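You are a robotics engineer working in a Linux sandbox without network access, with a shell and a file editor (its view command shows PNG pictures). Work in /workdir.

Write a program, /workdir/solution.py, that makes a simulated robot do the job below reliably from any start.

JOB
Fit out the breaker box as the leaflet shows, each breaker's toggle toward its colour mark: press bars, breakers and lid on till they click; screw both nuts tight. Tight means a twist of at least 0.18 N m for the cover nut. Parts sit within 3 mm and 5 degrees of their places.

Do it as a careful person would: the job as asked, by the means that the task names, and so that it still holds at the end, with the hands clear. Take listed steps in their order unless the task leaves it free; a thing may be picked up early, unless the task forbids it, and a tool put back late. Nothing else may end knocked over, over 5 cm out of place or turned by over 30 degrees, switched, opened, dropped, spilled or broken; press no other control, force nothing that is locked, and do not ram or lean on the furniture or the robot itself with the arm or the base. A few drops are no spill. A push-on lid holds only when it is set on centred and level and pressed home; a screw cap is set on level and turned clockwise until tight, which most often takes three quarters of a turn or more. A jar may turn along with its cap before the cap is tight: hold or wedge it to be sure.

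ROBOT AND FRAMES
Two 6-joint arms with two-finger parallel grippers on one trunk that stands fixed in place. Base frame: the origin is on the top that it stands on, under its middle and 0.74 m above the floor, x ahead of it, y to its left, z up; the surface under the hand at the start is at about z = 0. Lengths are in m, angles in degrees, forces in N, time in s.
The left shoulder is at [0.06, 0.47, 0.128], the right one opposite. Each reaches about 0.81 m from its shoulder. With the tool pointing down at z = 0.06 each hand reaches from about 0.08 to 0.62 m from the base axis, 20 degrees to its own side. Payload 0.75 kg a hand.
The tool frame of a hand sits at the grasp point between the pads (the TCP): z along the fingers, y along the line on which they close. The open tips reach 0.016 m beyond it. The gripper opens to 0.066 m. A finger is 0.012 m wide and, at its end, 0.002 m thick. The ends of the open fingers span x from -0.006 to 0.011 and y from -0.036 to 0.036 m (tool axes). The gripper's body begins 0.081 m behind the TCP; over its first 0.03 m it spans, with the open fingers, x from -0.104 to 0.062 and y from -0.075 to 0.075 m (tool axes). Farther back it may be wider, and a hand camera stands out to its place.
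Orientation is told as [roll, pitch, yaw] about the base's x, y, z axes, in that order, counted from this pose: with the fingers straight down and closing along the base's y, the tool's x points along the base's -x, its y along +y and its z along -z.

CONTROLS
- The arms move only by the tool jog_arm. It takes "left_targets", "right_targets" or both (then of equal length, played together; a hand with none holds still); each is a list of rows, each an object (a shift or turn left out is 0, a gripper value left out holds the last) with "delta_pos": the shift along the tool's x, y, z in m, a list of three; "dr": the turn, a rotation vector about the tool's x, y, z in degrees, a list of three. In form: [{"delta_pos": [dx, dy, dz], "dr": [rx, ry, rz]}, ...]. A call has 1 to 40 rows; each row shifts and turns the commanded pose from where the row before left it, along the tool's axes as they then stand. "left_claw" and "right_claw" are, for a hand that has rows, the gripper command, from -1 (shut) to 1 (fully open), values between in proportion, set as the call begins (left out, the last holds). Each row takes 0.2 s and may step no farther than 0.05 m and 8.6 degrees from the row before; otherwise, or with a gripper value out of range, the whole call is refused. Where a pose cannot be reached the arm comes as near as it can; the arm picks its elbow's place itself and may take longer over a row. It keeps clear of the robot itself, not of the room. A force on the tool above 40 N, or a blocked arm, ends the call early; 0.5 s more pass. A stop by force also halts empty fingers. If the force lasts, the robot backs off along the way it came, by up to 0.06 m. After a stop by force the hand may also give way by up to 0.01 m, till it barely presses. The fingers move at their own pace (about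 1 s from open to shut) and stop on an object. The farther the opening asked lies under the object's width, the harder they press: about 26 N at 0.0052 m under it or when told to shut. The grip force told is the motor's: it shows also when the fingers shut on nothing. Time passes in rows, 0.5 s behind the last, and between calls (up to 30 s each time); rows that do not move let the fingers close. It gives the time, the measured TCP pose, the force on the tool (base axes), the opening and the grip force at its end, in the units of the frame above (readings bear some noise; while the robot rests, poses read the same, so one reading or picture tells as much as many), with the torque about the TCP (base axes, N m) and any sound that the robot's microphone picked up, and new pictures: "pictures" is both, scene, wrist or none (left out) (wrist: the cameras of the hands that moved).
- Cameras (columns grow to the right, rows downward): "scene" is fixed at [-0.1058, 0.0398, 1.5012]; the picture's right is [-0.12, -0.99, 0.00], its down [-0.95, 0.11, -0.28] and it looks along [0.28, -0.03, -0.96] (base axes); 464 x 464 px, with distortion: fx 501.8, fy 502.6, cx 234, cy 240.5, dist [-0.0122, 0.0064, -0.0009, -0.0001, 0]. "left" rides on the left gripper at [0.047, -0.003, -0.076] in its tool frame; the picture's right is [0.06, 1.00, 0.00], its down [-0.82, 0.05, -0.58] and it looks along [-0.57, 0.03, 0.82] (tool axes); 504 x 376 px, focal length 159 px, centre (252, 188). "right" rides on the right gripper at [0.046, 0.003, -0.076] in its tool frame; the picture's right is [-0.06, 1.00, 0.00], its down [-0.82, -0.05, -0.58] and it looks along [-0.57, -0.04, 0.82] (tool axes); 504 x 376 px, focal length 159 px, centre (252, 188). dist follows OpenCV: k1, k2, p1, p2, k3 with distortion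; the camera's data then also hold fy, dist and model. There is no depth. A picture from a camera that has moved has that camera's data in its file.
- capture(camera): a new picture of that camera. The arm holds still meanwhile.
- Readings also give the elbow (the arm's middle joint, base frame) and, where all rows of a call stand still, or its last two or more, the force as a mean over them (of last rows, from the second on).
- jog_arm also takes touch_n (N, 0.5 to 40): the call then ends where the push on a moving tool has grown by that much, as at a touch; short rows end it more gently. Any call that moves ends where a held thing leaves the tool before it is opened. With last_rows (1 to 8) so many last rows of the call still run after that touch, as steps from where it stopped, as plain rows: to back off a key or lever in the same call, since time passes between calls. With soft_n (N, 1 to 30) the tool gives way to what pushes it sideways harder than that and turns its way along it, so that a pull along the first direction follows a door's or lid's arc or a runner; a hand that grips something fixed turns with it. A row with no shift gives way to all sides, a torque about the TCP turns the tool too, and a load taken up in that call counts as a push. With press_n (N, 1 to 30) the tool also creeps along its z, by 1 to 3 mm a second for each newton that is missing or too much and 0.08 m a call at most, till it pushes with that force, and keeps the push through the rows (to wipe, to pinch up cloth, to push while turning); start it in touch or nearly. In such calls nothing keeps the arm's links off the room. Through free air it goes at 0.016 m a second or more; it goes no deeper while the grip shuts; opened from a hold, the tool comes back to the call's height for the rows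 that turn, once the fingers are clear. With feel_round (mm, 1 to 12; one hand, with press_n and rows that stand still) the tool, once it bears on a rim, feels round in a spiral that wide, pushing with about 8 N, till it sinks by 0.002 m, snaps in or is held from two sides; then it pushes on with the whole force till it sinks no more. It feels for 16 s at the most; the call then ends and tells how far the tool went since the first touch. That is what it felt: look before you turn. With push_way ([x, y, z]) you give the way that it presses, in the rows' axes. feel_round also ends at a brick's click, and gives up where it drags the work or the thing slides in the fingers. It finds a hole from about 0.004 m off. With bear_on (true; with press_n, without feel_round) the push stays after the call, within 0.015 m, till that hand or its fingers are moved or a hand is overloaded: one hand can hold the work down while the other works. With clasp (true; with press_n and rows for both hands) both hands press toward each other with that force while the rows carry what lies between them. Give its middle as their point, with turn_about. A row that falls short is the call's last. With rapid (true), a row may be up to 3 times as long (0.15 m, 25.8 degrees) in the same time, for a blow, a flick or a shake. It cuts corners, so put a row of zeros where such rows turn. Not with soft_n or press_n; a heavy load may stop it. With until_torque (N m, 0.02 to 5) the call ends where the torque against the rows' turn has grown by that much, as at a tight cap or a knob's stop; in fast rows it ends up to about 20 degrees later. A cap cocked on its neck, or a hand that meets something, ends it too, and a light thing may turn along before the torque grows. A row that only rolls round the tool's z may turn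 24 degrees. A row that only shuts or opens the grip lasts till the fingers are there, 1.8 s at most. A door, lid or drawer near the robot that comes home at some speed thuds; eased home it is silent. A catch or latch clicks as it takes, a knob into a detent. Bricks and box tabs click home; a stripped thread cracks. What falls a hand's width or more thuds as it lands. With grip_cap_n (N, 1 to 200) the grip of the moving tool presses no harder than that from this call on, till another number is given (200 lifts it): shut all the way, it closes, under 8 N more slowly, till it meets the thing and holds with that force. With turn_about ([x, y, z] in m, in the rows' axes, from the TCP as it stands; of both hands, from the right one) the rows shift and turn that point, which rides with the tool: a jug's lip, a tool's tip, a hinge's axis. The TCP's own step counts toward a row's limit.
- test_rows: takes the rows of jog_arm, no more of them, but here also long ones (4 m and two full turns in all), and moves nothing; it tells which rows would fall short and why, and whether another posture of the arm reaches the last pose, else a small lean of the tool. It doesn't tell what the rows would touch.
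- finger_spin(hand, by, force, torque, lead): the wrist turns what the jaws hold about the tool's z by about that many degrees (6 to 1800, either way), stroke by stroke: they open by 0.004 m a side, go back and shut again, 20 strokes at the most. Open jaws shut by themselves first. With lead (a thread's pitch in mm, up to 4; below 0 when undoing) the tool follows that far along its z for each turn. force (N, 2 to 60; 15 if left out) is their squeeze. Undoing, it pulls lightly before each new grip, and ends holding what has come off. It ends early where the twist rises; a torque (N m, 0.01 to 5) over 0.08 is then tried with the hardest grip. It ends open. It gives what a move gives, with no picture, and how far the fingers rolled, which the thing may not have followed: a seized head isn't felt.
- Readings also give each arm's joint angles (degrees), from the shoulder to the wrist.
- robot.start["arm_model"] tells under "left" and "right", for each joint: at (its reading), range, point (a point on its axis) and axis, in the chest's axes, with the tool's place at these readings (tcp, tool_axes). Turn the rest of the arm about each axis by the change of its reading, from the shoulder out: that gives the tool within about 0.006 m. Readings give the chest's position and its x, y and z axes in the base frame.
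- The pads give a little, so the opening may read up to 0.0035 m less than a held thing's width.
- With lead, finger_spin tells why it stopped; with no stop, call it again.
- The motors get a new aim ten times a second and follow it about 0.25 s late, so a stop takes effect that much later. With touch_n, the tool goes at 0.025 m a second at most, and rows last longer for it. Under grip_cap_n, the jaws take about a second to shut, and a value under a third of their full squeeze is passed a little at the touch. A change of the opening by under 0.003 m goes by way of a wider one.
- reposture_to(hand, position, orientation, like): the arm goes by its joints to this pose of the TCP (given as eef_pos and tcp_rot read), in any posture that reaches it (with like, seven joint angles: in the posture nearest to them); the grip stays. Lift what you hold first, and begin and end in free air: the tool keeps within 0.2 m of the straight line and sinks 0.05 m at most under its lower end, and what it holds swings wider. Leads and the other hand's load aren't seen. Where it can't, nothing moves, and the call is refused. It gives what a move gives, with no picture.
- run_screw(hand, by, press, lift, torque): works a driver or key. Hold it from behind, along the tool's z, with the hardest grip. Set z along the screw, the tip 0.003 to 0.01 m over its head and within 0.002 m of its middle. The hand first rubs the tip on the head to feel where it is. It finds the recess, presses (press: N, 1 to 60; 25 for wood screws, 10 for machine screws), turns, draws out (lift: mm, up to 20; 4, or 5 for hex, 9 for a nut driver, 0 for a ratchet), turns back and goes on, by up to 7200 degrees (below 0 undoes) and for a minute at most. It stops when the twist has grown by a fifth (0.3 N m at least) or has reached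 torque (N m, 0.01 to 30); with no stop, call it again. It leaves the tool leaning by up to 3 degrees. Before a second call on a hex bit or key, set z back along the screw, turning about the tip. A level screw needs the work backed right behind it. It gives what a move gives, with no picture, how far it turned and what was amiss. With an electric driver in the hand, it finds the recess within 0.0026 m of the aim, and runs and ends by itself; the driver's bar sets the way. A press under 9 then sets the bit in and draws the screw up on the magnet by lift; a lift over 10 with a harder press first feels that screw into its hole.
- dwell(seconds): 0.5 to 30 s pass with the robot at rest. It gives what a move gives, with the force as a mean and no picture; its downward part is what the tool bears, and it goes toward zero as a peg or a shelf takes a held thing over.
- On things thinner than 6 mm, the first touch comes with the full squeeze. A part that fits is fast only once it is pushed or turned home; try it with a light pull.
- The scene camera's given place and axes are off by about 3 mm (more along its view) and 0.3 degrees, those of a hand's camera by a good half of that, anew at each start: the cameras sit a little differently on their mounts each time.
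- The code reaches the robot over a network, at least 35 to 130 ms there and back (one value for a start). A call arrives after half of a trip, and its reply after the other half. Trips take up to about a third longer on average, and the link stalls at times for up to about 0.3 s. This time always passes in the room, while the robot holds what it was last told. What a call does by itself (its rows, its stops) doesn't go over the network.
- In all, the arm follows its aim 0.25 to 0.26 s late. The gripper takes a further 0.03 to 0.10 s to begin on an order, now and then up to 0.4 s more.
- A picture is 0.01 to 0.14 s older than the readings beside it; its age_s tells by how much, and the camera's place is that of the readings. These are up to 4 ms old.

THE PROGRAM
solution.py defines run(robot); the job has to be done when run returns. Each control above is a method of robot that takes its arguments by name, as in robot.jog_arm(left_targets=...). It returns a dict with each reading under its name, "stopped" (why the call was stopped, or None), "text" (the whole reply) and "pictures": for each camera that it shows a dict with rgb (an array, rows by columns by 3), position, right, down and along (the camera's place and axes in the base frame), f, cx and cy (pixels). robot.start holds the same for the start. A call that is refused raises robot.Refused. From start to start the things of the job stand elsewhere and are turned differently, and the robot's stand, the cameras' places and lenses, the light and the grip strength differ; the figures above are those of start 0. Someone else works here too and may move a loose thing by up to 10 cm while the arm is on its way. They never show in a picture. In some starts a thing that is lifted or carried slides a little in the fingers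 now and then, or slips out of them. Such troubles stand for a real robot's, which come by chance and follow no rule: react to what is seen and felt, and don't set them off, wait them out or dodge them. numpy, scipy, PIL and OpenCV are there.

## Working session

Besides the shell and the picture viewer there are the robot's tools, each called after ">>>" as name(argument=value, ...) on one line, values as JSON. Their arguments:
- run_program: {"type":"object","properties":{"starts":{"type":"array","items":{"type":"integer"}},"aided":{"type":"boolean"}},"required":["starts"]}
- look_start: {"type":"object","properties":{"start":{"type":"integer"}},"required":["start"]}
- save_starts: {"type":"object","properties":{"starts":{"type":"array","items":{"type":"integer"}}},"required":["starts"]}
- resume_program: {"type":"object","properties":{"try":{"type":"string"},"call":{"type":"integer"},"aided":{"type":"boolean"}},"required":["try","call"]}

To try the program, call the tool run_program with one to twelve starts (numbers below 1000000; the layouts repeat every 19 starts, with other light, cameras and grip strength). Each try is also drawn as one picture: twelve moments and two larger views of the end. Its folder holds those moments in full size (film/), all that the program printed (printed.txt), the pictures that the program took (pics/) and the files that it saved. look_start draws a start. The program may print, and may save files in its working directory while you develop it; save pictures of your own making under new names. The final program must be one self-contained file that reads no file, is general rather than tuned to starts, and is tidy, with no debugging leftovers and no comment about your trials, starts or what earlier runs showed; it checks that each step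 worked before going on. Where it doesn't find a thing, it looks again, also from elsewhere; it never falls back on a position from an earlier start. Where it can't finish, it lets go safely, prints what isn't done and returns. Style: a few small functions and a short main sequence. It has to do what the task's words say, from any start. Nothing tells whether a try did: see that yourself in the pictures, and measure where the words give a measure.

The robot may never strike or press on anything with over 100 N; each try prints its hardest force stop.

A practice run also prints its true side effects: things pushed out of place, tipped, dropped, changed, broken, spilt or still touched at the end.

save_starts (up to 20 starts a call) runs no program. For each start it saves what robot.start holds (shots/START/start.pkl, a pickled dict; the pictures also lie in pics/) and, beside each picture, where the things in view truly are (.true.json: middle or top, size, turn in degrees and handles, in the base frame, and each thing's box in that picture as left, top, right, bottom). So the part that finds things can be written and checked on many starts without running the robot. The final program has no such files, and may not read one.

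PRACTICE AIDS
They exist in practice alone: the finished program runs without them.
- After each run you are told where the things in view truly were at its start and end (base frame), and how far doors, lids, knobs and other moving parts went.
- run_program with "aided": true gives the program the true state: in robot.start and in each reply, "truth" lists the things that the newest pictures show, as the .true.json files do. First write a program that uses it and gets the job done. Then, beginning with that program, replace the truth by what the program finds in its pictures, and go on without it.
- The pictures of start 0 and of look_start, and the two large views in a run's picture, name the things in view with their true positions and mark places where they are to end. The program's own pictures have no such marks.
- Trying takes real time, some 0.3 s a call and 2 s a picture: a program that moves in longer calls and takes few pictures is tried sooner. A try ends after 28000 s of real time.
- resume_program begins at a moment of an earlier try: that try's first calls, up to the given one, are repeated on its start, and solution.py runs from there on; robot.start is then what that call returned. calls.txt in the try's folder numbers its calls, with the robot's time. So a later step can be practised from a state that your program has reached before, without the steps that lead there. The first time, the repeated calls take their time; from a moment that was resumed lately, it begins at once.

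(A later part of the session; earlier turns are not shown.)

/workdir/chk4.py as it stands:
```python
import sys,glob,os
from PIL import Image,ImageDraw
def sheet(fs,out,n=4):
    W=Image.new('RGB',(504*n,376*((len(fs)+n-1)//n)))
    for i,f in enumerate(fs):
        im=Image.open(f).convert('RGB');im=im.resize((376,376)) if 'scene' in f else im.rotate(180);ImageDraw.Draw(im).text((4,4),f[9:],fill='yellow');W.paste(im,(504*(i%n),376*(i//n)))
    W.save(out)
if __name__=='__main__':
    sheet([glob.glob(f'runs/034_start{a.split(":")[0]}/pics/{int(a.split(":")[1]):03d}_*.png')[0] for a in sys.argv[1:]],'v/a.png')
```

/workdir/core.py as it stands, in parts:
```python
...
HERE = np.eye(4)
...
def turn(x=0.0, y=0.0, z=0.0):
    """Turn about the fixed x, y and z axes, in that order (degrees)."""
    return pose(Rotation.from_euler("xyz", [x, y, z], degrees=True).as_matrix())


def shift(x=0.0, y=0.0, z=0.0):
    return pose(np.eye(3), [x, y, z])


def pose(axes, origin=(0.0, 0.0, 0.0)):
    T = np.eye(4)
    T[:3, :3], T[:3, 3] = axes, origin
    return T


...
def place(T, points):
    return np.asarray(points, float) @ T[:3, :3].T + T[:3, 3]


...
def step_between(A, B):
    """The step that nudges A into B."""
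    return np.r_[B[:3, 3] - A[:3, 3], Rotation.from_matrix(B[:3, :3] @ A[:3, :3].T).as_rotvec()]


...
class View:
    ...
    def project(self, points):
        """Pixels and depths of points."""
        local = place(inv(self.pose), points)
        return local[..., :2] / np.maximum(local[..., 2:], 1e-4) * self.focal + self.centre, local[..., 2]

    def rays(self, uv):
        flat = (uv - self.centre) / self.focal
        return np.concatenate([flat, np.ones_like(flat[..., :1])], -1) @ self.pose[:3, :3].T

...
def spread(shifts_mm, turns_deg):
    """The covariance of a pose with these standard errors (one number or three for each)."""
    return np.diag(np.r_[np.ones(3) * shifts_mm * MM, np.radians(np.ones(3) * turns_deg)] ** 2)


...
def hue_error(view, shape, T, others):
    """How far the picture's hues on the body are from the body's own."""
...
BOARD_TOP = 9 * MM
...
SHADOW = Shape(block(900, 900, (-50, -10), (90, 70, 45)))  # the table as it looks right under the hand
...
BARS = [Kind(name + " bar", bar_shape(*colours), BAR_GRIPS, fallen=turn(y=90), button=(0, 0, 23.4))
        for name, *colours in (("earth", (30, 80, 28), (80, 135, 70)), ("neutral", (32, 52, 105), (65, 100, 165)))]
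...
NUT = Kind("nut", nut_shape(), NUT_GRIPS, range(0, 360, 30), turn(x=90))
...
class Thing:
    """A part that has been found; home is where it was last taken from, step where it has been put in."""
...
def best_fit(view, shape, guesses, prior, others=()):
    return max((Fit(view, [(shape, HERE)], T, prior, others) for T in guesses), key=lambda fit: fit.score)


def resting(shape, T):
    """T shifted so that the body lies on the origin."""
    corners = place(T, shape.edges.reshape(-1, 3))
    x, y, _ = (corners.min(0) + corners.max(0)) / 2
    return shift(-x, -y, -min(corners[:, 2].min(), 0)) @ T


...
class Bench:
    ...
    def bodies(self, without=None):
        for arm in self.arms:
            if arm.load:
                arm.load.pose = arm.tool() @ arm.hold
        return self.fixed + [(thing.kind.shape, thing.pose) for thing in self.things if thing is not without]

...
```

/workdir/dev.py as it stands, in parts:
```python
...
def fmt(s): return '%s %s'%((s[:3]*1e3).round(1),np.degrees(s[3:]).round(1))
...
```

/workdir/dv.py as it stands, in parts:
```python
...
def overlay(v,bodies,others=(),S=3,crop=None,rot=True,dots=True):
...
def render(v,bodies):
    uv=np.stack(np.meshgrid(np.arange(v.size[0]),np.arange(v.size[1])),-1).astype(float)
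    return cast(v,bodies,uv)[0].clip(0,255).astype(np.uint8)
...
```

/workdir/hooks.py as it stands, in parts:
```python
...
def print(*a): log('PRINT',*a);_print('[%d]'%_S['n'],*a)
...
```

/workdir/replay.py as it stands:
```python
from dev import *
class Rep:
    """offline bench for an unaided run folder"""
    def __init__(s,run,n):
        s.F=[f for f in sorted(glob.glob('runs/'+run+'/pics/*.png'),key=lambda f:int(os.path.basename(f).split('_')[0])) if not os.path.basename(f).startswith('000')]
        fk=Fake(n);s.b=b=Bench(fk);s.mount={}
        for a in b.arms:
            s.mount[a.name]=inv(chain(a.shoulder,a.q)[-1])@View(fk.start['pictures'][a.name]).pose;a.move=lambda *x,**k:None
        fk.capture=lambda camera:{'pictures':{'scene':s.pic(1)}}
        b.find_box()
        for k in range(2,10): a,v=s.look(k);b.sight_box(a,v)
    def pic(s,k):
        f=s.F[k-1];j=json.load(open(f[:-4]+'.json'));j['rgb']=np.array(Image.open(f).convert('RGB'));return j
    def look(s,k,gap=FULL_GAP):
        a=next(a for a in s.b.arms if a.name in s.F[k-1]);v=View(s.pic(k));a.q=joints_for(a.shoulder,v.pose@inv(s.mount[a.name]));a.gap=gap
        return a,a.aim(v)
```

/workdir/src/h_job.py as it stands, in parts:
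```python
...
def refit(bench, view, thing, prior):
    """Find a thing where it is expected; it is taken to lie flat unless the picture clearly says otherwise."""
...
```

```bash
cd /workdir && cat dev.py | head -60; cat src/c_vision.py src/c2_search.py
```

```text
import pickle,json,time,glob,sys,os
exec(open('/workdir/core.py').read())
from PIL import Image
np.set_printoptions(suppress=True,linewidth=200,precision=2)
NAMES={'earth terminal bar':BARS[0],'neutral terminal bar':BARS[1],'main breaker block':MAIN,'twenty amp breaker':BREAKERS[BLUE],'ten amp breaker':BREAKERS[RED],'sixteen amp breaker':BREAKERS[YELLOW],'busbar comb':COMB,'breaker box cover':COVER,'cover nut':NUT,'window lid':LID}
def fmt(s): return '%s %s'%((s[:3]*1e3).round(1),np.degrees(s[3:]).round(1))
def tpose(t):
    k=NAMES[t['name']];R=turn(z=t['yaw']+90)
    if t['tilt']>60: R=R@k.fallen@(turn(z=180) if k is MAIN else HERE)
    return shift(*t['centre'])@R@shift(z=-t['size'][2]/2)
def asview(d):
    v=View.__new__(View);v.__dict__.update(d);v.rgb=v.rgb.astype(np.float32);v.hidden=v.hidden.astype(np.float32);return v
def pack(v):
    d=dict(v.__dict__);d['rgb']=d['rgb'].astype(np.uint8);d['hidden']=d['hidden'].astype(np.uint8);return d
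_s=open('/workdir/dv.py').read();exec(_s[_s.index('def overlay'):_s.index('def relocate')])
class Fake:
    def __init__(s,n): s.start=pickle.load(open(f'/workdir/shots/{n}/start.pkl','rb'))
def fixed_for(b,box,leaf=0.):
    b.box=box;floor=raised(box,-BOARD_TOP)
    b.fixed=[(BOX,box),(BOARD,box),(HOLDER,box@shift(.195)),(LEAFLET,floor@shift(.263,leaf)),(BRACKETS,box),(WALLS,shift(*floor[:2,3])),(STAND,HERE),*((ARM_BASE,shift(*a.shoulder[:2])) for a in b.arms)]
def truth_of(n):
    T=[t for c in('scene','left','right') for t in json.load(open(f'/workdir/shots/{n}/pics/000_{c}.true.json'))['things']]
    for f in glob.glob(f'/workdir/runs/015_start{n}/survey.pkl'): T+=pickle.load(open(f,'rb'))['truth']
    out=[]
    for t in T:
        if not any(o['name']==t['name'] and np.linalg.norm(np.subtract(o['centre'],t['centre']))<.01 for o in out): out.append(t)
    return out
_h=open('/workdir/hooks.py').read();exec(_h[_h.index('def _restore'):_h.index('class _Proxy')])
def look_of(run,pic):
    """bench, arm, view as they were at that picture of a run folder"""
    run=run if '/' in run else 'runs/'+run
    d=next(l for l in pickle.load(open(run+'/looks.pkl','rb')) if l['pic']==pic)
    f=[f for f in sorted(glob.glob(run+'/pics/*.png'),key=lambda f:int(os.path.basename(f).split('_')[0])) if not os.path.basename(f).startswith('000')][pic-1]
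    b=Bench(Fake(0));_restore(b,d);a=next(a for a in b.arms if a.name==d['arm']);assert a.name in f,f
    j=json.load(open(f[:-4]+'.json'));j['rgb']=np.array(Image.open(f).convert('RGB'));b.truth=d['truth'];b.file=f
    return b,a,a.aim(View(j))
def state_of(run,k):
    b=Bench(Fake(0));_restore(b,pickle.load(open(f'runs/{run}/ck{k}.pkl','rb')));return b


# ---------------------------------------------------------------- pictures

class View:
    """One picture with its camera; self.pose maps the camera's axes into the base frame."""

    def __init__(self, picture):
        axes = np.array([picture[k] for k in ("right", "down", "along")], float).T
        self.pose = pose(Rotation.from_matrix(axes).as_matrix(), picture["position"])
        self.focal = np.array([picture["f"], picture.get("fy", picture["f"])], float)
        self.centre = np.array([picture["cx"], picture["cy"]]) - 0.5
        self.rgb = np.asarray(picture["rgb"], np.float32)
        if picture.get("dist") is not None:
            K = np.array([[self.focal[0], 0, self.centre[0]], [0, self.focal[1], self.centre[1]], [0, 0, 1]])
            self.rgb = cv2.undistort(self.rgb, K, np.asarray(picture["dist"], float))
        self.size = np.array(self.rgb.shape[1::-1])
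        self.hidden = np.zeros(self.rgb.shape[:2], np.float32)

    def project(self, points):
        """Pixels and depths of points."""
        local = place(inv(self.pose), points)
        return local[..., :2] / np.maximum(local[..., 2:], 1e-4) * self.focal + self.centre, local[..., 2]

    def rays(self, uv):
        flat = (uv - self.centre) / self.focal
        return np.concatenate([flat, np.ones_like(flat[..., :1])], -1) @ self.pose[:3, :3].T

    def inside(self, uv, margin=0):
        return np.all((uv >= margin) & (uv <= self.size - 1 - margin), -1)


def sample(image, uv):
    uv = np.asarray(uv, np.float32)
    return cv2.remap(image, uv[..., 0], uv[..., 1], cv2.INTER_LINEAR, borderMode=cv2.BORDER_REPLICATE)


def cast(view, bodies, uv):
    """Colour, depth and index of the body that each pixel sees; bodies are (shape, pose) pairs."""
    flat = uv.reshape(-1, 2)
    rays, (u, v) = view.rays(flat), flat.T.copy()
    depth, owner = np.full(len(flat), 9.0), np.full(len(flat), -1)
    colour = np.tile(WOOD, (len(flat), 1)).astype(np.float32)
    for index, (shape, T) in enumerate(bodies):
        eye = place(inv(T), view.pose[:3, 3])
        for solid in shape.solids:
            corners, far = view.project(place(T, solid.corners))
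            if far.max() < 0.005:
                continue
            (u0, v0), (u1, v1) = (corners.min(0), corners.max(0)) if far.min() > 0.005 else ((-1e9,) * 2, (1e9,) * 2)
            near = np.flatnonzero((u >= u0) & (u <= u1) & (v >= v0) & (v <= v1))
            if not len(near):
                continue
            normals = solid.normals @ T[:3, :3].T
            slope = normals @ rays[near].T + 1e-12
            reach = (solid.offsets - solid.normals @ eye)[:, None] / slope
            entries = np.where(slope < 0, reach, -9.0)
            entry = entries.max(0)
            hit = (entry < np.where(slope > 0, reach, 9.0).min(0)) & (entry > 0) & (entry < depth[near])
            shaded = solid.colours * (SIDE_LIGHT + (1 - SIDE_LIGHT) * normals[:, 2:])
            depth[near[hit]], owner[near[hit]] = entry[hit], index
            colour[near[hit]] = shaded[entries[:, hit].argmax(0)]
    shape = uv.shape[:-1]
    return colour.reshape(*shape, 3), depth.reshape(shape), owner.reshape(shape)


# ---------------------------------------------------------------- matching a shape's edges with a picture

STEP, HALF = 0.5, 7  # an edge's profile: its spacing in pixels, and its points on either side
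EDGE_NOISE = 500.0  # a profile with less energy than this is mostly grain
CHANNELS = np.array([[0.5, 0.65, 0.35], [0.75, -0.75, 0.0], [0.3, 0.3, -0.6]], np.float32).T


def edge_points(view, bodies, spacing):
    """Points along the bodies' edges, evenly spread in the picture, with the edges' directions."""
    ends = np.concatenate([place(T, shape.edges) for shape, T in bodies])
    lengths = np.linalg.norm(ends[:, 1] - ends[:, 0], axis=1)
    counts = np.ceil(lengths / MM).astype(int)
    edge = np.repeat(np.arange(len(ends)), counts)
    share = (np.arange(len(edge)) - np.repeat(np.cumsum(counts) - counts, counts) + 0.5) / counts[edge]
    along = (ends[:, 1] - ends[:, 0])[edge]
    points = ends[edge, 0] + share[:, None] * along
    uv, depth = view.project(points)
    tangent = view.project(points + 0.01 * along / counts[edge, None])[0] - uv
    seen = view.inside(uv, 3) & (depth > 0.02)
    travelled = np.cumsum(100 * np.linalg.norm(tangent, axis=1) * seen) // spacing
    keep = np.flatnonzero(np.diff(travelled, prepend=0) > 0)
    return points[keep], unit(tangent[keep]) @ [[0, 1], [-1, 0]]


def edge_matches(view, bodies, others, reach, scale=1.0, spacing=3.0):
    """For points on the visible edges: how well the picture agrees at each shift across the edge."""
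    points, normal = edge_points(view, bodies, spacing * scale)
    if len(points):
        uv, depth = view.project(points)
        colour, seen, _ = cast(view, bodies + others, uv[:, None] + normal[:, None] * [[-0.3], [0.3]])
        keep = (seen.max(1) > depth - 0.7 * MM) & (np.abs(colour[:, 0] - colour[:, 1]).sum(1) > 30)
        keep &= sample(view.hidden, uv[None])[0] == 0
        points, normal = points[keep], normal[keep]
    if len(points) < 4:
        return None
    uv = view.project(points)[0]

    def across(count, step=STEP):
        return uv[:, None] + normal[:, None] * (np.arange(-count, count + 1) * step * scale)[:, None]

    drawn = cast(view, bodies + others, across(2 * HALF + 6, STEP / 2) + normal[:, None] * STEP * scale / 4)[0]
    drawn = cv2.GaussianBlur(drawn @ CHANNELS, (13, 1), 3.0)
    expected = (drawn[:, 7:-4:2] + drawn[:, 8:-3:2] - drawn[:, 3:-8:2] - drawn[:, 4:-7:2]) / 2
    image = view.rgb if scale == 1 else cv2.GaussianBlur(view.rgb, (0, 0), 0.7 * np.sqrt(scale ** 2 - 1))
    shifts = int(np.ceil(reach / (STEP * scale)))
    line, sideways = across(HALF + shifts + 1), (normal @ [[0, 1], [-1, 0]])[:, None] * scale
    real = sum(sample(image, line + k * sideways) for k in (-1, 0, 1)) @ CHANNELS / 3
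    real = real[:, 2:] - real[:, :-2]
    real[sample(view.hidden, line[:, 1:-1]) > 0] = 0
    window = np.hanning(2 * HALF + 3)[1:-1].astype(np.float32)
    slid = np.lib.stride_tricks.sliding_window_view(real, 2 * HALF + 1, axis=1)
    agreement = np.einsum("nsck,nkc->ns", slid, expected * window[:, None])
    energy = np.lib.stride_tricks.sliding_window_view((real ** 2).sum(2), 2 * HALF + 1, axis=1) @ window
    agreement /= np.sqrt((energy + EDGE_NOISE) * ((expected ** 2).sum(2) @ window + 1)[:, None])
    return points, normal / (STEP * scale), np.maximum(agreement, 0) ** 2


def pixel_rates(view, points, normal, origin):
    """How far each point moves across its edge for a shift of its body and a turn about origin."""
    uv, depth = view.project(points)
    local = np.c_[normal * view.focal, -(normal * (uv - view.centre)).sum(1)] / depth[:, None]
    rates = local @ view.pose[:3, :3].T
    return np.c_[rates, np.cross(points - origin, rates)]


def read_curves(curves, shifts):
    """The curves' values at the shifts (trials by points), zero beyond their ends."""
    padded = np.pad(curves, ((0, 0), (1, 1)))
    columns = np.clip(np.rint(shifts + padded.shape[1] // 2), 0, padded.shape[1] - 1).astype(int)
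    return padded[np.arange(len(curves)), columns]


def peaks_near(curves, shifts, width):
    """Each curve's best peak near its shift: place and height."""
    middle, rows = curves.shape[1] // 2, np.arange(len(curves))
    offsets = np.arange(1, curves.shape[1] - 1) - middle
    is_peak = (curves[:, 1:-1] >= curves[:, :-2]) & (curves[:, 1:-1] > curves[:, 2:])
    best = (curves[:, 1:-1] * is_peak * np.exp(-0.5 * ((offsets - shifts[:, None]) / width) ** 2)).argmax(1)
    left, top, right = (curves[rows, best + k] for k in range(3))
    return offsets[best] + 0.5 * (right - left) / np.maximum(2 * top - left - right, 1e-6), top * is_peak[rows, best]


def spread(shifts_mm, turns_deg):
    """The covariance of a pose with these standard errors (one number or three for each)."""
    return np.diag(np.r_[np.ones(3) * shifts_mm * MM, np.radians(np.ones(3) * turns_deg)] ** 2)


def best_step(curves, rates, prior, rng):
    """Search the likely pose steps for the one at which most edges agree with the picture."""
    weight, mean, cov = np.linalg.inv(prior), np.zeros(6), prior
    for width in (3.0, 2.0, 1.5, 1.0, 0.5):
        steps = np.r_[[mean], mean + rng.standard_normal((700, 6)) @ np.linalg.cholesky(cov).T]
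        smooth = cv2.GaussianBlur(curves, (13, 1), width)
        merit = read_curves(smooth, steps @ rates.T).mean(1) - 0.002 * ((steps @ weight) * steps).sum(1)
        best = steps[np.argsort(-merit)[:20]]
        mean, cov = best[:4].mean(0), np.cov(best.T) + 0.03 * cov
    return mean


class Fit:
    """The pose of a group of bodies in a picture, found from a guess with covariance prior.

    bodies are (shape, pose in the group's frame); others hide them or lie behind them.
    score is the mean agreement of the visible edges, from 0 to 1."""

    def __init__(self, view, bodies, guess, prior, others=(), passes=((8, 1.0), (3, 1.0), (2, 1.0))):
        self.pose, self.cov, self.score, self.count = guess, prior, 0.0, 0
        self.evidence = np.zeros((6, 6))
        rng, weight = np.random.default_rng(0), np.linalg.inv(prior)
        for reach, scale in passes:
            found = edge_matches(view, [(s, self.pose @ T) for s, T in bodies], list(others), reach, scale)
            if found is None:
                self.score, self.count = 0.0, 0
                return
            points, normal, curves = found
            rates, gone = pixel_rates(view, points, normal, self.pose[:3, 3]), step_between(guess, self.pose)
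            step = np.zeros(6)
            if reach > 3:
                step = best_step(curves, rates, self.cov_to_search(prior, rates, reach / scale), rng)
            for width in (2.5, 1.8, 1.2, 1.0):
                peak, height = peaks_near(curves, rates @ step, width)
                trust = height ** 2 * np.exp(-0.5 * ((peak - rates @ step) / width) ** 2)
                self.evidence = (rates.T * trust) @ rates / (2.0 + 0.03 * trust.sum())
                pull = rates.T @ (trust * peak) / (2.0 + 0.03 * trust.sum())
                step = np.linalg.solve(self.evidence + weight, pull - weight @ gone)
            self.pose, self.cov = nudged(self.pose, step), np.linalg.inv(self.evidence + weight)
            self.score, self.count = read_curves(curves, (rates @ step)[None]).mean(), len(points)

    @staticmethod
    def cov_to_search(prior, rates, reach):
        return np.linalg.inv(np.linalg.inv(prior) + rates.T @ rates / len(rates) / (reach / STEP / 1.5) ** 2)


# ---------------------------------------------------------------- searching the table for a shape

TABLE = np.array([[0.06, -0.76], [0.68, 0.76]])  # corners of the area that is searched


def clearness(view, points, hidden):
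    """How well a picture shows these points: near, from above and not hidden."""
    uv, depth = view.project(points)
    way = view.pose[:3, 3] - points
    distance = np.linalg.norm(way, axis=-1)
    free = (1 - sample(hidden, uv)) * view.inside(uv, 2) * (depth > 0.02)
    return free * (way[..., 2] / distance) ** 6 * (view.focal[0] * MM / distance) ** 2


def silhouettes(view, bodies):
    """The pixels that the fingers or the bodies take up."""
    mask = np.zeros_like(view.hidden)
    for shape, T in bodies:
        for solid in shape.solids:
            uv, depth = view.project(place(T, np.linspace(solid.edges[:, 0], solid.edges[:, 1], 12).reshape(-1, 3)))
            if depth.max() > 0.02:
                cv2.fillConvexPoly(mask, cv2.convexHull(uv[depth > 0.005].clip(-9000, 9000).round().astype(np.int32)), 1)
    return np.maximum(view.hidden, cv2.dilate(mask, np.ones((3, 3))))


def slopes(image):
    """An image's colour slopes along both axes, scaled to about one at every clear edge."""
    smooth = cv2.GaussianBlur(image[..., :3] @ CHANNELS, (0, 0), 0.8)
    both = np.dstack([cv2.Sobel(smooth, -1, 1, 0), cv2.Sobel(smooth, -1, 0, 1)]) / 8
    return both / np.sqrt(cv2.GaussianBlur((both ** 2).sum(2), (0, 0), 1) + 12)[..., None]


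def rarity(view, mask):
    """How rare each pixel's colour is in the picture, from 0 to 1: small parts stand out by that."""
    logs = np.log(cv2.GaussianBlur(view.rgb, (0, 0), 1) + 15) @ CHANNELS * [3, 22, 22] + [-10, 20, 20]
    bins = logs.clip(0, 39).astype(int) @ [1600, 40, 1]
    counts = gaussian_filter(np.bincount(bins.ravel(), 1 - mask.ravel(), 40 ** 3).reshape(40, 40, 40), 0.8)
    return np.float32(1 / (1 + (counts.ravel()[bins] / 60) ** 2))


def layer(views, masks, cell, height):
    """The slopes and the rarity of what lies at this height, pieced together from the pictures; rows run along x."""
    grid = np.stack(np.meshgrid(*(np.arange(*ends, cell) for ends in TABLE.T), [height], indexing="ij"), -1)[:, :, 0]
    total, weights = 0, 3e-3
    for view, mask in zip(views, masks):
        weight = cv2.erode(clearness(view, grid, mask), np.ones((3, 3))).astype(np.float32)[..., None]
        blurred = cv2.GaussianBlur(view.rgb, (0, 0), 0.25 * cell / MM)
        image = sample(np.dstack([blurred, rarity(view, mask)]), view.project(grid)[0])
        total, weights = total + weight * np.dstack([slopes(image), image[..., 3]]), weights + weight
    return total / weights


def portrait(shape, rest, half, cell):
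    """The shape's colours and footprint from straight above, and the height of the top at or beside each cell."""
    size, eye = 2 * int(half / cell) + 1, 5.0
    view = View(dict(right=(0, 1, 0), down=(1, 0, 0), along=-UP, position=eye * UP, f=3 * eye / cell,
                     cx=1.5 * size, cy=1.5 * size, rgb=np.zeros((1, 1, 3))))
    colours, depth, owner = cast(view, [(shape, rest)], np.dstack(np.meshgrid(*[np.arange(3.0 * size)] * 2)))
    colours[owner < 0] = np.mean([MAT, MAT, MAT, WOOD], 0)
    heights = cv2.dilate(np.where(owner < 0, 0, eye - depth), np.ones((11, 11)))[1::3, 1::3]
    image = np.dstack([colours, owner == 0])
    return cv2.resize(image, (size, size), interpolation=cv2.INTER_AREA), np.round(heights / 0.012) * 0.012


def likely_poses(views, masks, shape, rest, yaws, count):
    """Where, outside the masks, the shape best matches the pictures, lying as rest says."""
    radius = np.linalg.norm(place(rest, shape.edges)[..., :2], axis=-1).max()
    cell = np.clip(radius / 16, 2 * MM, 3 * MM) if radius < 0.1 else 5 * MM
    colours, heights = portrait(shape, rest, radius + 4 * cell, cell)
    edges = np.linalg.norm(slopes(colours), axis=2)
    layers = {h: layer(views, masks, cell, h) for h in np.unique(heights) if edges[heights == h].sum() > 0.2 * edges.sum()}
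    best, best_yaw, middle = -1, 0, [len(colours) // 2] * 2
    for yaw in np.arange(0, yaws, 130 * cell / radius):
        turning = cv2.getRotationMatrix2D(middle, yaw, 1)
        turned = cv2.warpAffine(colours, turning, heights.shape, borderMode=cv2.BORDER_REPLICATE)
        level = cv2.warpAffine(heights, turning, heights.shape, flags=cv2.INTER_NEAREST)
        outline, footprint = slopes(turned), turned[..., 3] * (radius < 0.04) / turned[..., 3].sum()
        pattern = np.dstack([outline / (outline ** 2)[np.isin(level, list(layers))].sum(), 0.5 * footprint])
        match = sum(cv2.matchTemplate(image[..., k], pattern[..., k] * (level == h)[..., None], cv2.TM_CCORR)
                    for h, image in layers.items() for k in (slice(3), slice(3, 7)))
        best, best_yaw = np.maximum(best, match), np.where(match > best, yaw, best_yaw)
    peaks = np.argwhere((best == cv2.dilate(best, np.ones((9, 9)))) & (best > 0.15))
    peaks = peaks[np.argsort(-best[tuple(peaks.T)])[:count]]
    return [shift(*TABLE[0] + cell * (peak + middle)) @ turn(z=best_yaw[tuple(peak)]) @ rest for peak in peaks]


def hue_error(view, shape, T, others):
    """How far the picture's hues on the body are from the body's own."""
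    uv = view.project(place(T, shape.edges.reshape(-1, 3)))[0].clip(0, view.size - 1)
    uv = np.dstack(np.meshgrid(*np.linspace(uv.min(0), uv.max(0), 50).T))
    colours, _, owner = cast(view, [(shape, T)] + others, uv)
    own = (owner == 0) & (sample(view.hidden, uv) == 0)
    if not own.any():
        return 1.0
    return np.linalg.norm(unit(sample(view.rgb, uv)[own] + 20) - unit(colours[own] + 20), axis=1).mean()
```

>>> save_starts(starts=[144,145,150,151,142,146])

```text
shots/144: start.pkl, pics/000_scene.true.json, pics/000_right.true.json, pics/000_left.true.json
shots/145: start.pkl, pics/000_scene.true.json, pics/000_right.true.json, pics/000_left.true.json
shots/150: start.pkl, pics/000_scene.true.json, pics/000_right.true.json, pics/000_left.true.json
shots/151: start.pkl, pics/000_scene.true.json, pics/000_right.true.json, pics/000_left.true.json
shots/142: start.pkl, pics/000_scene.true.json, pics/000_right.true.json, pics/000_left.true.json
shots/146: start.pkl, pics/000_scene.true.json, pics/000_right.true.json, pics/000_left.true.json
```

```bash
cd /workdir && sed -n '/^class Kind/,/^STEPS/p' solution.py | head -80; grep -n "def overlay" -A22 dv.py
```

```text
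class Kind:
    """turns are the yaws that leave a part the same; fallen tips it on its side; button is where it is pressed (mm).

    afar is how the part looks in a coarse search, where thin bright edges are lost."""

    def __init__(self, name, shape, holds, turns=(0, 180), fallen=None, button=None, afar=None):
        self.name, self.shape, self.turns, self.fallen, self.button = name, shape, turns, fallen, button
        self.afar, self.points = afar or shape, cloud(*np.c_[shape.low, shape.high] / MM, 15)
        self.grips = [g for g in holds if clearance(place(g.tool, hand_points(g.opening)), [(shape, np.eye(4))]) > 3 * MM]


BAR_GRIPS = grips(12.5, 12, 6) + grips(12.5, 12, 2.7, cost=3.0) + grips(4, 56, 5, (0,), (-3, 0, 3), 2.0)
BREAKER_GRIPS = grips(48, 45, 8, (90, -90), (-2, 0, 2)) + [
    grip for x, side in itertools.product((-36, 36), (-90, 90))  # by one end, for a breaker that lies hemmed in
    for grip in grips(-2, 44, 7, (0, 180), cost=4.0, leans=(-20, 0, 20), frame=shift(x * MM, 0, 22 * MM) @ turn(x=side))]
NUT_GRIPS = grips(4, 25, 8) + grips(7.5, 25, 8, leans=(-140, -130, 130, 140))
BARS = [Kind(name + " bar", bar_shape(*colours), BAR_GRIPS, fallen=turn(y=90), button=(0, 0, 23.4))
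        for name, *colours in (("earth", (30, 80, 28), (80, 135, 70)), ("neutral", (32, 52, 105), (65, 100, 165)))]
BREAKERS = {colour: Kind(name + " breaker", breaker_shape(colour), BREAKER_GRIPS, (0,), turn(x=90), (6, 0, 65.5))
            for name, colour in (("yellow", YELLOW), ("red", RED), ("blue", BLUE))}
MAIN = Kind("main block", breaker_shape(WHITE, (-9.1, 9.1)), BREAKER_GRIPS, (0,), turn(x=90), (6, 0, 65.5))
COMB = Kind("comb", comb_shape(), grips(13, 6, 6))
COVER = Kind("cover", cover_shape(), grips(61, 52.4, 7))
NUT = Kind("nut", nut_shape(), NUT_GRIPS, range(0, 360, 30), turn(x=90))
LID = Kind("lid", lid_shape((120, 126, 124), (140, 142, 142)), grips(12.5, 12, 6), button=(0, 0, 22.6),
           afar=lid_shape((90, 90, 92), (105, 105, 107)))
KINDS = [COVER, COMB, *BREAKERS.values(), MAIN, LID, *BARS, NUT]  # the plainest first
LOOK_ALIKES = [BARS, list(BREAKERS.values())]
NUT_RUN = 6.5 * MM  # from where a nut comes to rest on its stud down to the cover


class Step:
    """A part's seat in the box and the height over it at which the part first meets the box, in mm.

    To spare its neighbour, a part on the rail comes down in a lane beside its seat and is set on a little aside."""

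    def __init__(self, kind, seat, rim, lane=0.0, aside=0.0):
        self.kind, self.seat = kind, shift(*MM * np.array(seat))
        self.rim, self.lane, self.aside = rim * MM, lane * MM, aside * MM


STEPS = [Step(BARS[0], (-68, 50, 4), 5), Step(BARS[1], (-68, -50, 4), 5),
12:def overlay(v,bodies,others=(),S=3,crop=None,rot=True,dots=True):
13-    im=cv2.resize(v.rgb,None,fx=S,fy=S,interpolation=cv2.INTER_CUBIC).clip(0,255).astype(np.uint8)
14-    f=edge_matches(v,list(bodies),list(others),2,1.,2.)
15-    if f is not None:
16-        uv=v.project(f[0])[0]
17-        for (a,b),c in zip((uv+.5)*S,f[2][:,f[2].shape[1]//2]):
18-            if dots: im[int(b)-1:int(b)+1,int(a)-1:int(a)+1]=(0,255,0) if c>.4 else (255,0,255)
19-        if crop=='auto': crop=(*np.maximum(uv.min(0)-12,0).astype(int),*(uv.max(0)+12).astype(int))
20-    if crop and crop!='auto': im=im[crop[1]*S:crop[3]*S,crop[0]*S:crop[2]*S]
21-    return im[::-1,::-1] if rot else im
22-def render(v,bodies):
23-    uv=np.stack(np.meshgrid(np.arange(v.size[0]),np.arange(v.size[1])),-1).astype(float)
24-    return cast(v,bodies,uv)[0].clip(0,255).astype(np.uint8)
25-def sheet(ims,out='v/a.png',W=1800):
26-    x=y=h=0;pos=[]
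27-    for m in ims:
28-        if x+m.shape[1]>W and x:x=0;y+=h+4;h=0
29-        pos.append((x,y));x+=m.shape[1]+4;h=max(h,m.shape[0])
30-    S=Image.new('RGB',(max(p[0]+m.shape[1] for p,m in zip(pos,ims)),y+h))
31-    for p,m in zip(pos,ims):S.paste(Image.fromarray(np.ascontiguousarray(m)),p)
32-    S.save(out)
33-def relocate(v,T_fit,T_true): v.pose=T_true@inv(T_fit)@v.pose
34-def calib(mk,P,items,free,iters=4,reach=(4,3,2,2,2,2),sd=3.,pose_prior=spread(20,10),verbose=True):
```

```bash
cd /workdir && cat > t100.py <<'E'
from replay import *
r=Rep('034_start150',150);b=r.b
idx={int(os.path.basename(f).split('_')[0]):i+1 for i,f in enumerate(r.F)}
kind=BARS[0];lying=resting(kind.shape,kind.fallen)
ims=[]
for c in (110,121,123,125):
    a,v=r.look(idx[c])
    # find the bar from its green pixels
    im=v.rgb;g=(im[...,1]>im[...,0]*1.25)&(im[...,1]>im[...,2]*1.35)&(im[...,1]>95)
    uv=np.argwhere(g)[:,::-1].astype(float);m=np.median(uv,0);d=v.rays(m);p=v.pose[:3,3]+d*(0.02-v.pose[2,3])/d[2]
    best=[]
    for yaw in range(0,360,15):
        T=shift(p[0],p[1],BOARD_TOP)@turn(z=yaw)@lying
        f=best_fit(v,kind.shape,[T],spread(4,6),b.bodies());best.append((f.score,yaw,f.pose))
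    best.sort(key=lambda x:-x[0]);s,y,T=best[0]
    print(c,p,[(round(x[0],2),x[1]) for x in best[:4]],'hue',hue_error(v,kind.shape,T,b.bodies()),hue_error(v,BARS[1].shape,T,b.bodies()),T[:3,3]*1e3,T[2,:3],'green',np.median(im[g],0))
    uv=v.project(place(T,kind.points))[0];cr=(*np.maximum(uv.min(0)-15,0).astype(int),*(uv.max(0)+15).astype(int))
    ims+=[overlay(v,[(kind.shape,T)],b.bodies(),5,cr),cv2.resize(render(v,[(kind.shape,T)]+b.bodies())[cr[1]:cr[3],cr[0]:cr[2]],None,fx=5,fy=5)[::-1,::-1]]
sheet(ims)
E
python3 t100.py
```

```text
110 [ 0.42 -0.32  0.02] [(np.float32(0.2), 90), (np.float32(0.17), 285), (np.float32(0.16), 270), (np.float32(0.15), 255)] hue 0.17973049 0.37910554 [ 417.21 -332.46   15.33] [-1.   -0.    0.04] green [ 95. 135.  88.]
121 [ 0.41 -0.32  0.02] [(np.float32(0.37), 285), (np.float32(0.35), 270), (np.float32(0.32), 255), (np.float32(0.23), 90)] hue 0.05067969 0.29817325 [ 409.09 -316.07   15.61] [-1.    0.01 -0.01] green [ 66. 110.  60.]
123 [ 0.43 -0.32  0.02] [(np.float32(0.09), 75), (np.float32(0.09), 90), (np.float32(0.08), 345), (np.float32(0.07), 270)] hue 0.20564184 0.3651889 [ 426.56 -330.91   15.26] [-1.   -0.04  0.03] green [107. 137.  98.]
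125 [ 0.41 -0.32  0.02] [(np.float32(0.23), 270), (np.float32(0.23), 255), (np.float32(0.21), 90), (np.float32(0.2), 75)] hue 0.099489085 0.2807898 [ 408.83 -313.81   13.28] [-1.   -0.   -0.03] green [ 93. 136.  86.]
```

View /workdir/v/a.png

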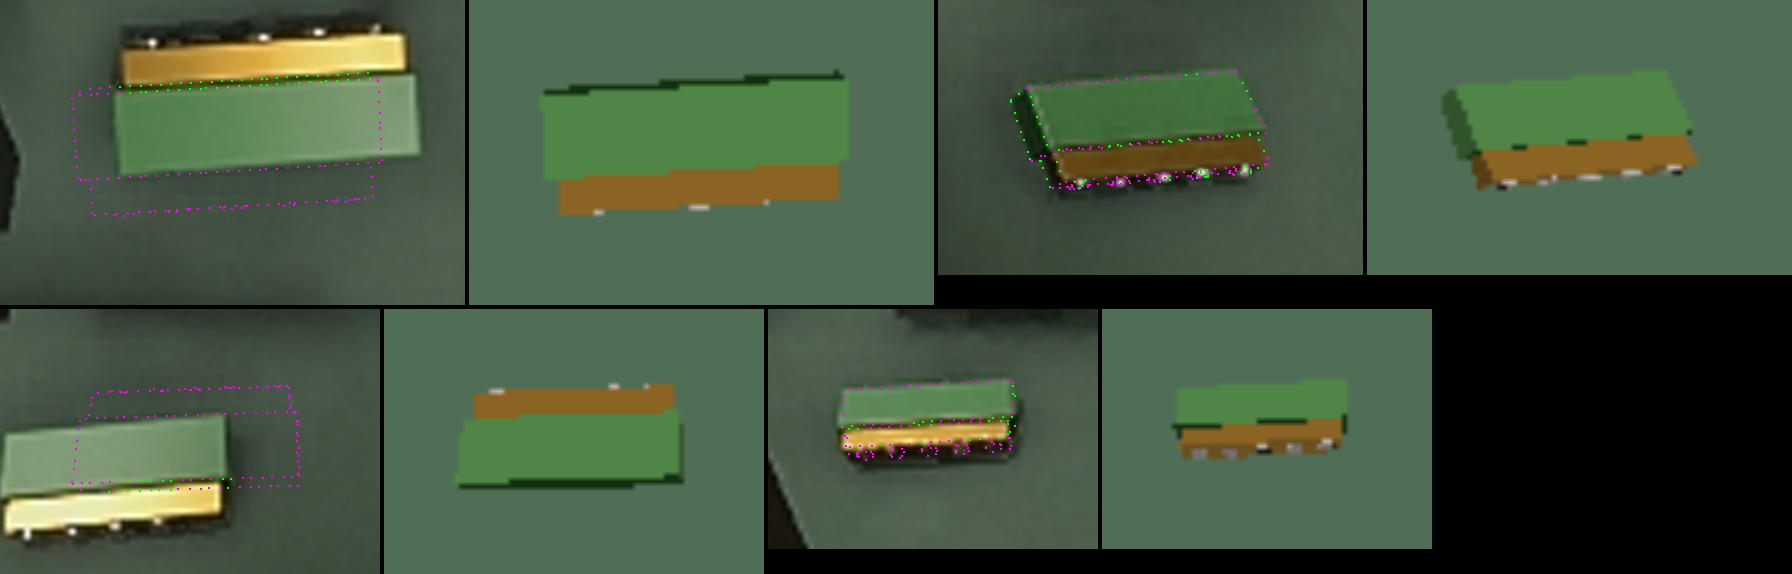

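```bash
cd /workdir && for n in 144 145 151; do echo $n; ls runs/034_start$n/pics | grep png | sort -n | sed 's/_left.png/L/;s/_right.png/R/' | awk -F'[LR]' '$1>520' | tr '\n' ' '; echo; done
```

```text
144
526L 528L 532L 537L 540L 544L 557L 559L 564L 568L 570L 573L 575L 577L 579L 582R 584R 586R 588R 590R 593L 596L 600L 603L 608L 617L 677L 680R 684R 686R 688R 690R 692R 694R 696R 702R 707R 709R 714R 721R 779R 782L 785L 790L 792L 795L 
145
523L 528L 530L 535L 547L 551R 554R 558R 569L 574L 576L 578L 580L 582L 585R 587R 589R 591R 593R 596L 600L 605L 607L 611L 619L 680L 683R 688R 692R 695R 699R 709R 774R 777L 781L 786L 788L 791L 
151
522R 526R 531R 533R 536R 546R 555L 559L 564L 566L 571L 583L 585L 587L 595L 605L 614L 616L 620L 626L 628L 633L 641L 643L 646L 651L 654L 657L 665L 723L 726R 729R 733R 735R 739R 747R 810R 813L 817L 821L 823L 825L 827L 829L 831L 833L 835L 837L 839L 841L 844L 849L 851L 854L 862L 
```

```bash
cd /workdir && python3 chk4.py 144:559 144:564 144:568 144:593 144:596 144:680 144:684 144:696 145:551 145:569 145:574 145:596 151:813 151:817 151:821 151:841
```

```text
(no output)
```

View /workdir/v/a.png

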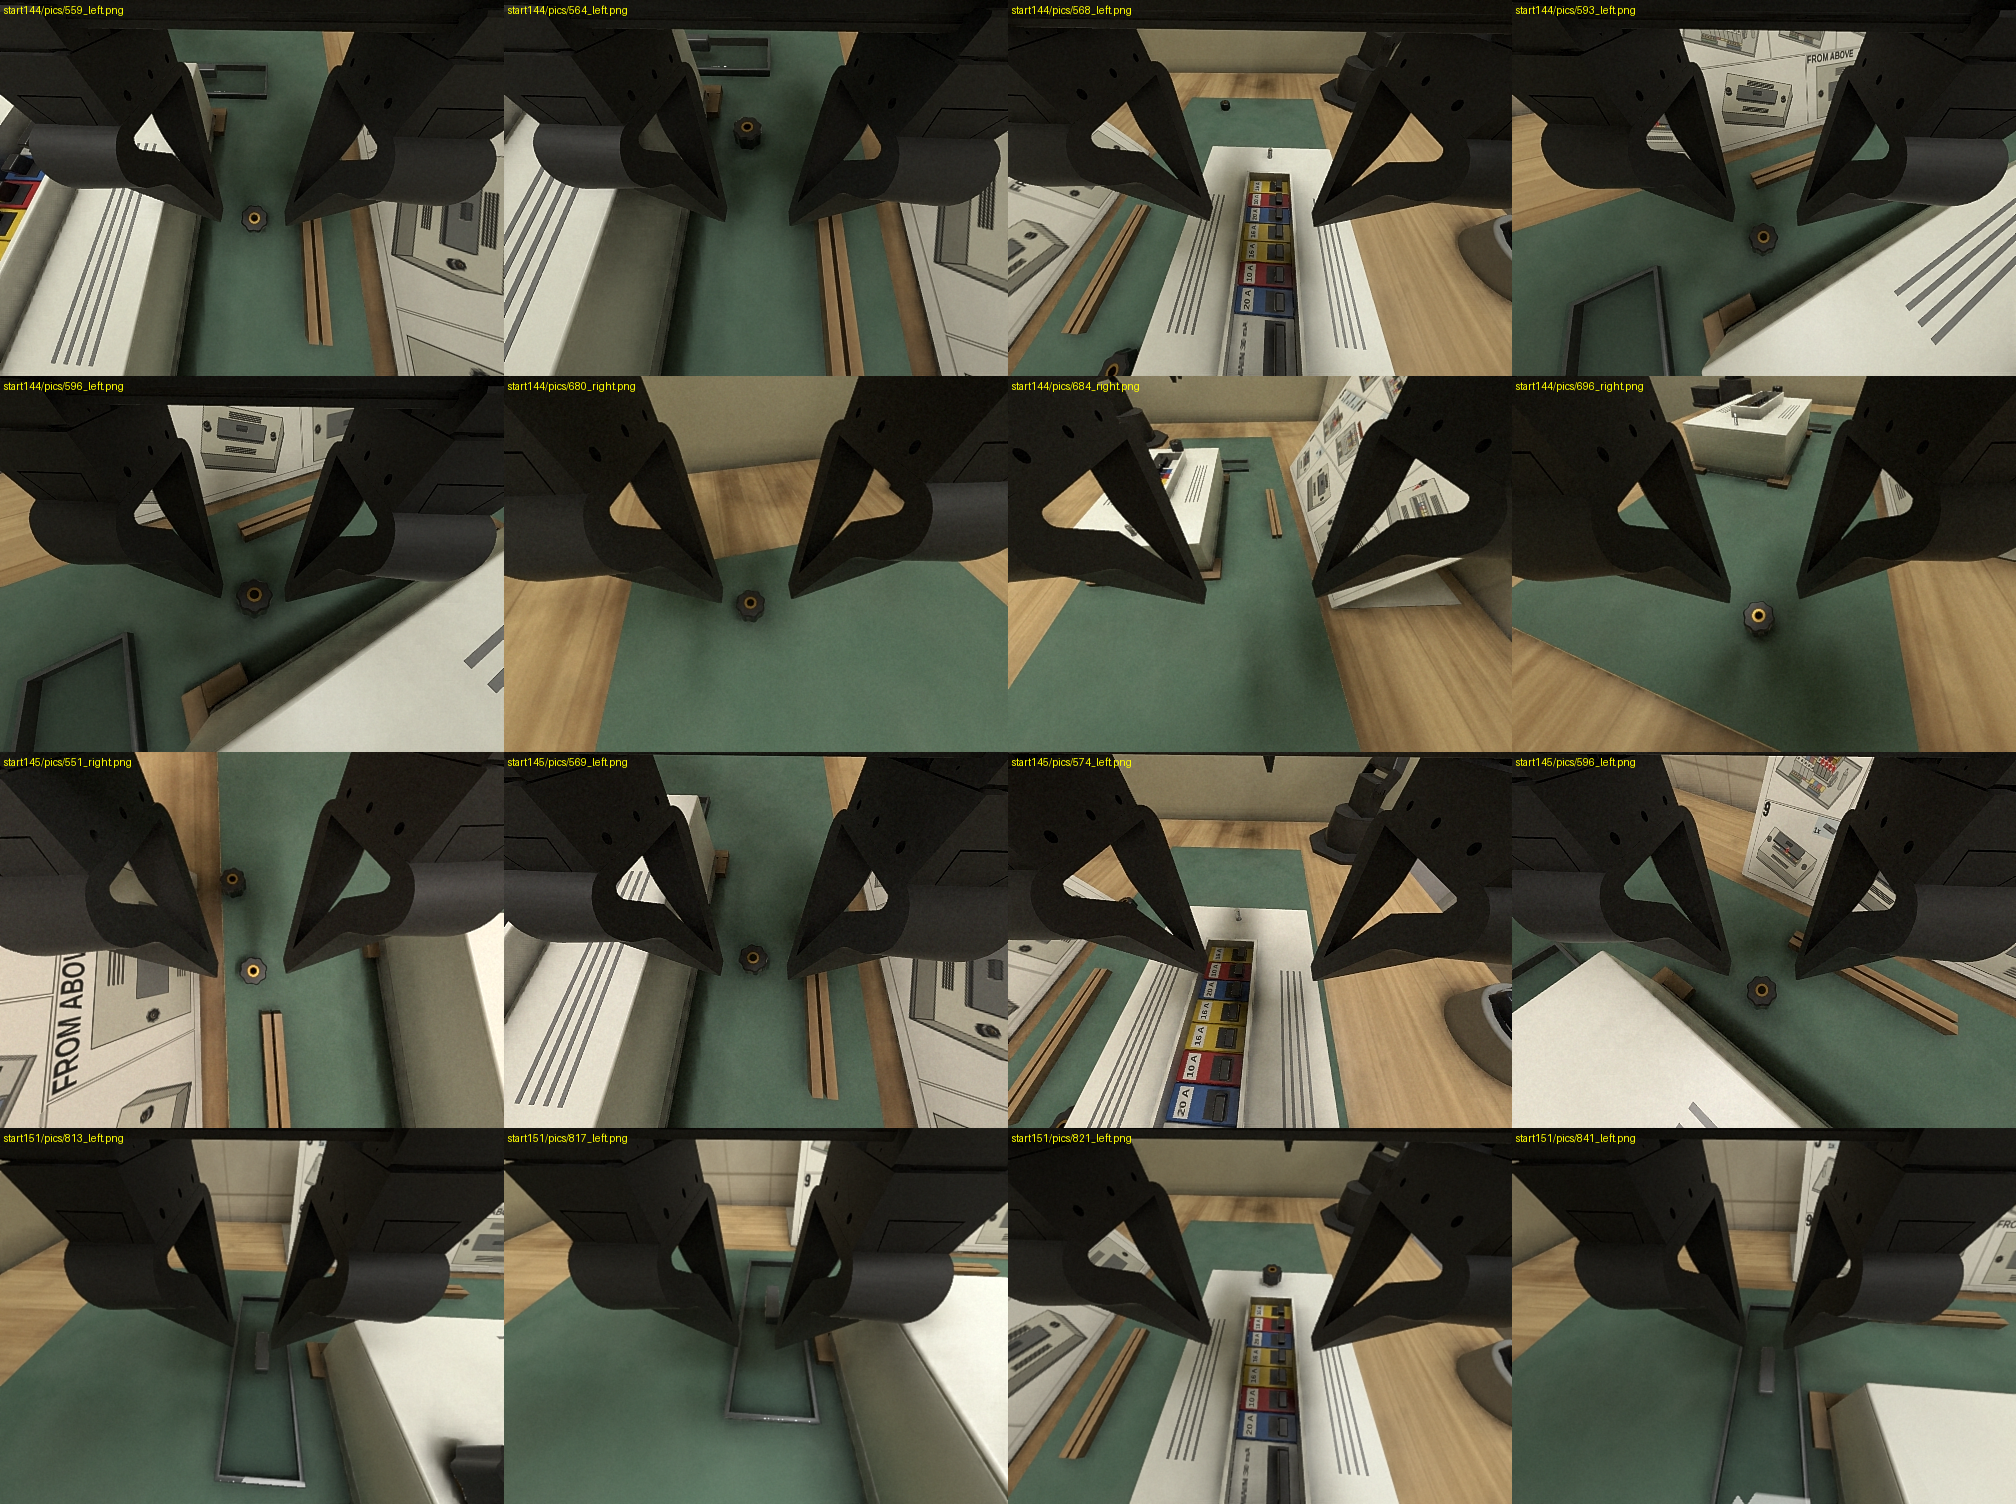

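```bash
cd /workdir && cat > t101.py <<'E'
from replay import *
ims=[]
for n,calls in ((144,(559,593,680,696)),(145,(551,569,596))):
    r=Rep(f'034_start{n}',n);b=r.b
    idx={int(os.path.basename(f).split('_')[0]):i+1 for i,f in enumerate(r.F)}
    kind=NUT
    for c in calls:
        a,v=r.look(idx[c],0.041)
        im=v.rgb;g=(im[...,0]>im[...,1]*1.15)&(im[...,0]>im[...,2]*1.8)&(im[...,0]>70);m=np.zeros_like(g);m[110:185,225:285]=1
        uv=np.argwhere(g&m)[:,::-1].astype(float);m=np.median(uv,0);d=v.rays(m);p=v.pose[:3,3]+d*(0.028-v.pose[2,3])/d[2]
        T=shift(p[0],p[1],BOARD_TOP);t=Thing(NUT,T)
        f=best_fit(v,kind.shape,[T],spread(4,4),b.bodies());f2=best_fit(v,kind.shape,[T],spread(4,4),b.bodies()+[(SHADOW,HERE)])
        print(n,c,p,round(f.score,2),round(f2.score,2),'hue',hue_error(v,kind.shape,f.pose,b.bodies()),fmt(step_between(T,f.pose)),'refit',refit(b,v,t,spread(4,4)))
        T=f.pose
        uv=v.project(place(T,kind.points))[0];cr=(*np.maximum(uv.min(0)-8,0).astype(int),*(uv.max(0)+8).astype(int))
        ims+=[overlay(v,[(kind.shape,T)],b.bodies(),7,cr),cv2.resize(render(v,[(kind.shape,T)]+b.bodies())[cr[1]:cr[3],cr[0]:cr[2]],None,fx=7,fy=7)[::-1,::-1]]
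sheet(ims)
E
python3 t101.py
```

```text
144 559 [0.46 0.04 0.03] 0.44 0.44 hue 0.075199485 [-0.1  0.2  0.6] [-0.3  0.1 -0.2] refit 0.42985192
144 593 [0.44 0.12 0.03] 0.45 0.45 hue 0.076837525 [0.  0.  0.3] [ 0.9  1.1 -0.4] refit 0.4554356
144 680 [ 0.44 -0.35  0.03] 0.52 0.52 hue 0.08347829 [-0.2 -0.2  0.5] [ 1.2  0.2 -0.5] refit 0.5041082
144 696 [ 0.44 -0.35  0.03] 0.38 0.38 hue 0.081209905 [-0.2 -0.   0.9] [-1.8  0.4 -0.2] refit 0.3404463
145 551 [ 0.53 -0.08  0.03] 0.41 0.41 hue 0.080963 [-4.  -3.3 -1.2] [ 1.1 -1.3  0.3] refit 0.4407118
145 569 [0.45 0.05 0.03] 0.41 0.41 hue 0.08232751 [-0.7  0.7 -0.6] [-0.5 -1.7  0.7] refit 0.40455845
145 596 [0.44 0.1  0.03] 0.46 0.46 hue 0.07442871 [ 0.2  0.5 -0.5] [1.3 1.2 0.7] refit 0.43061036
```

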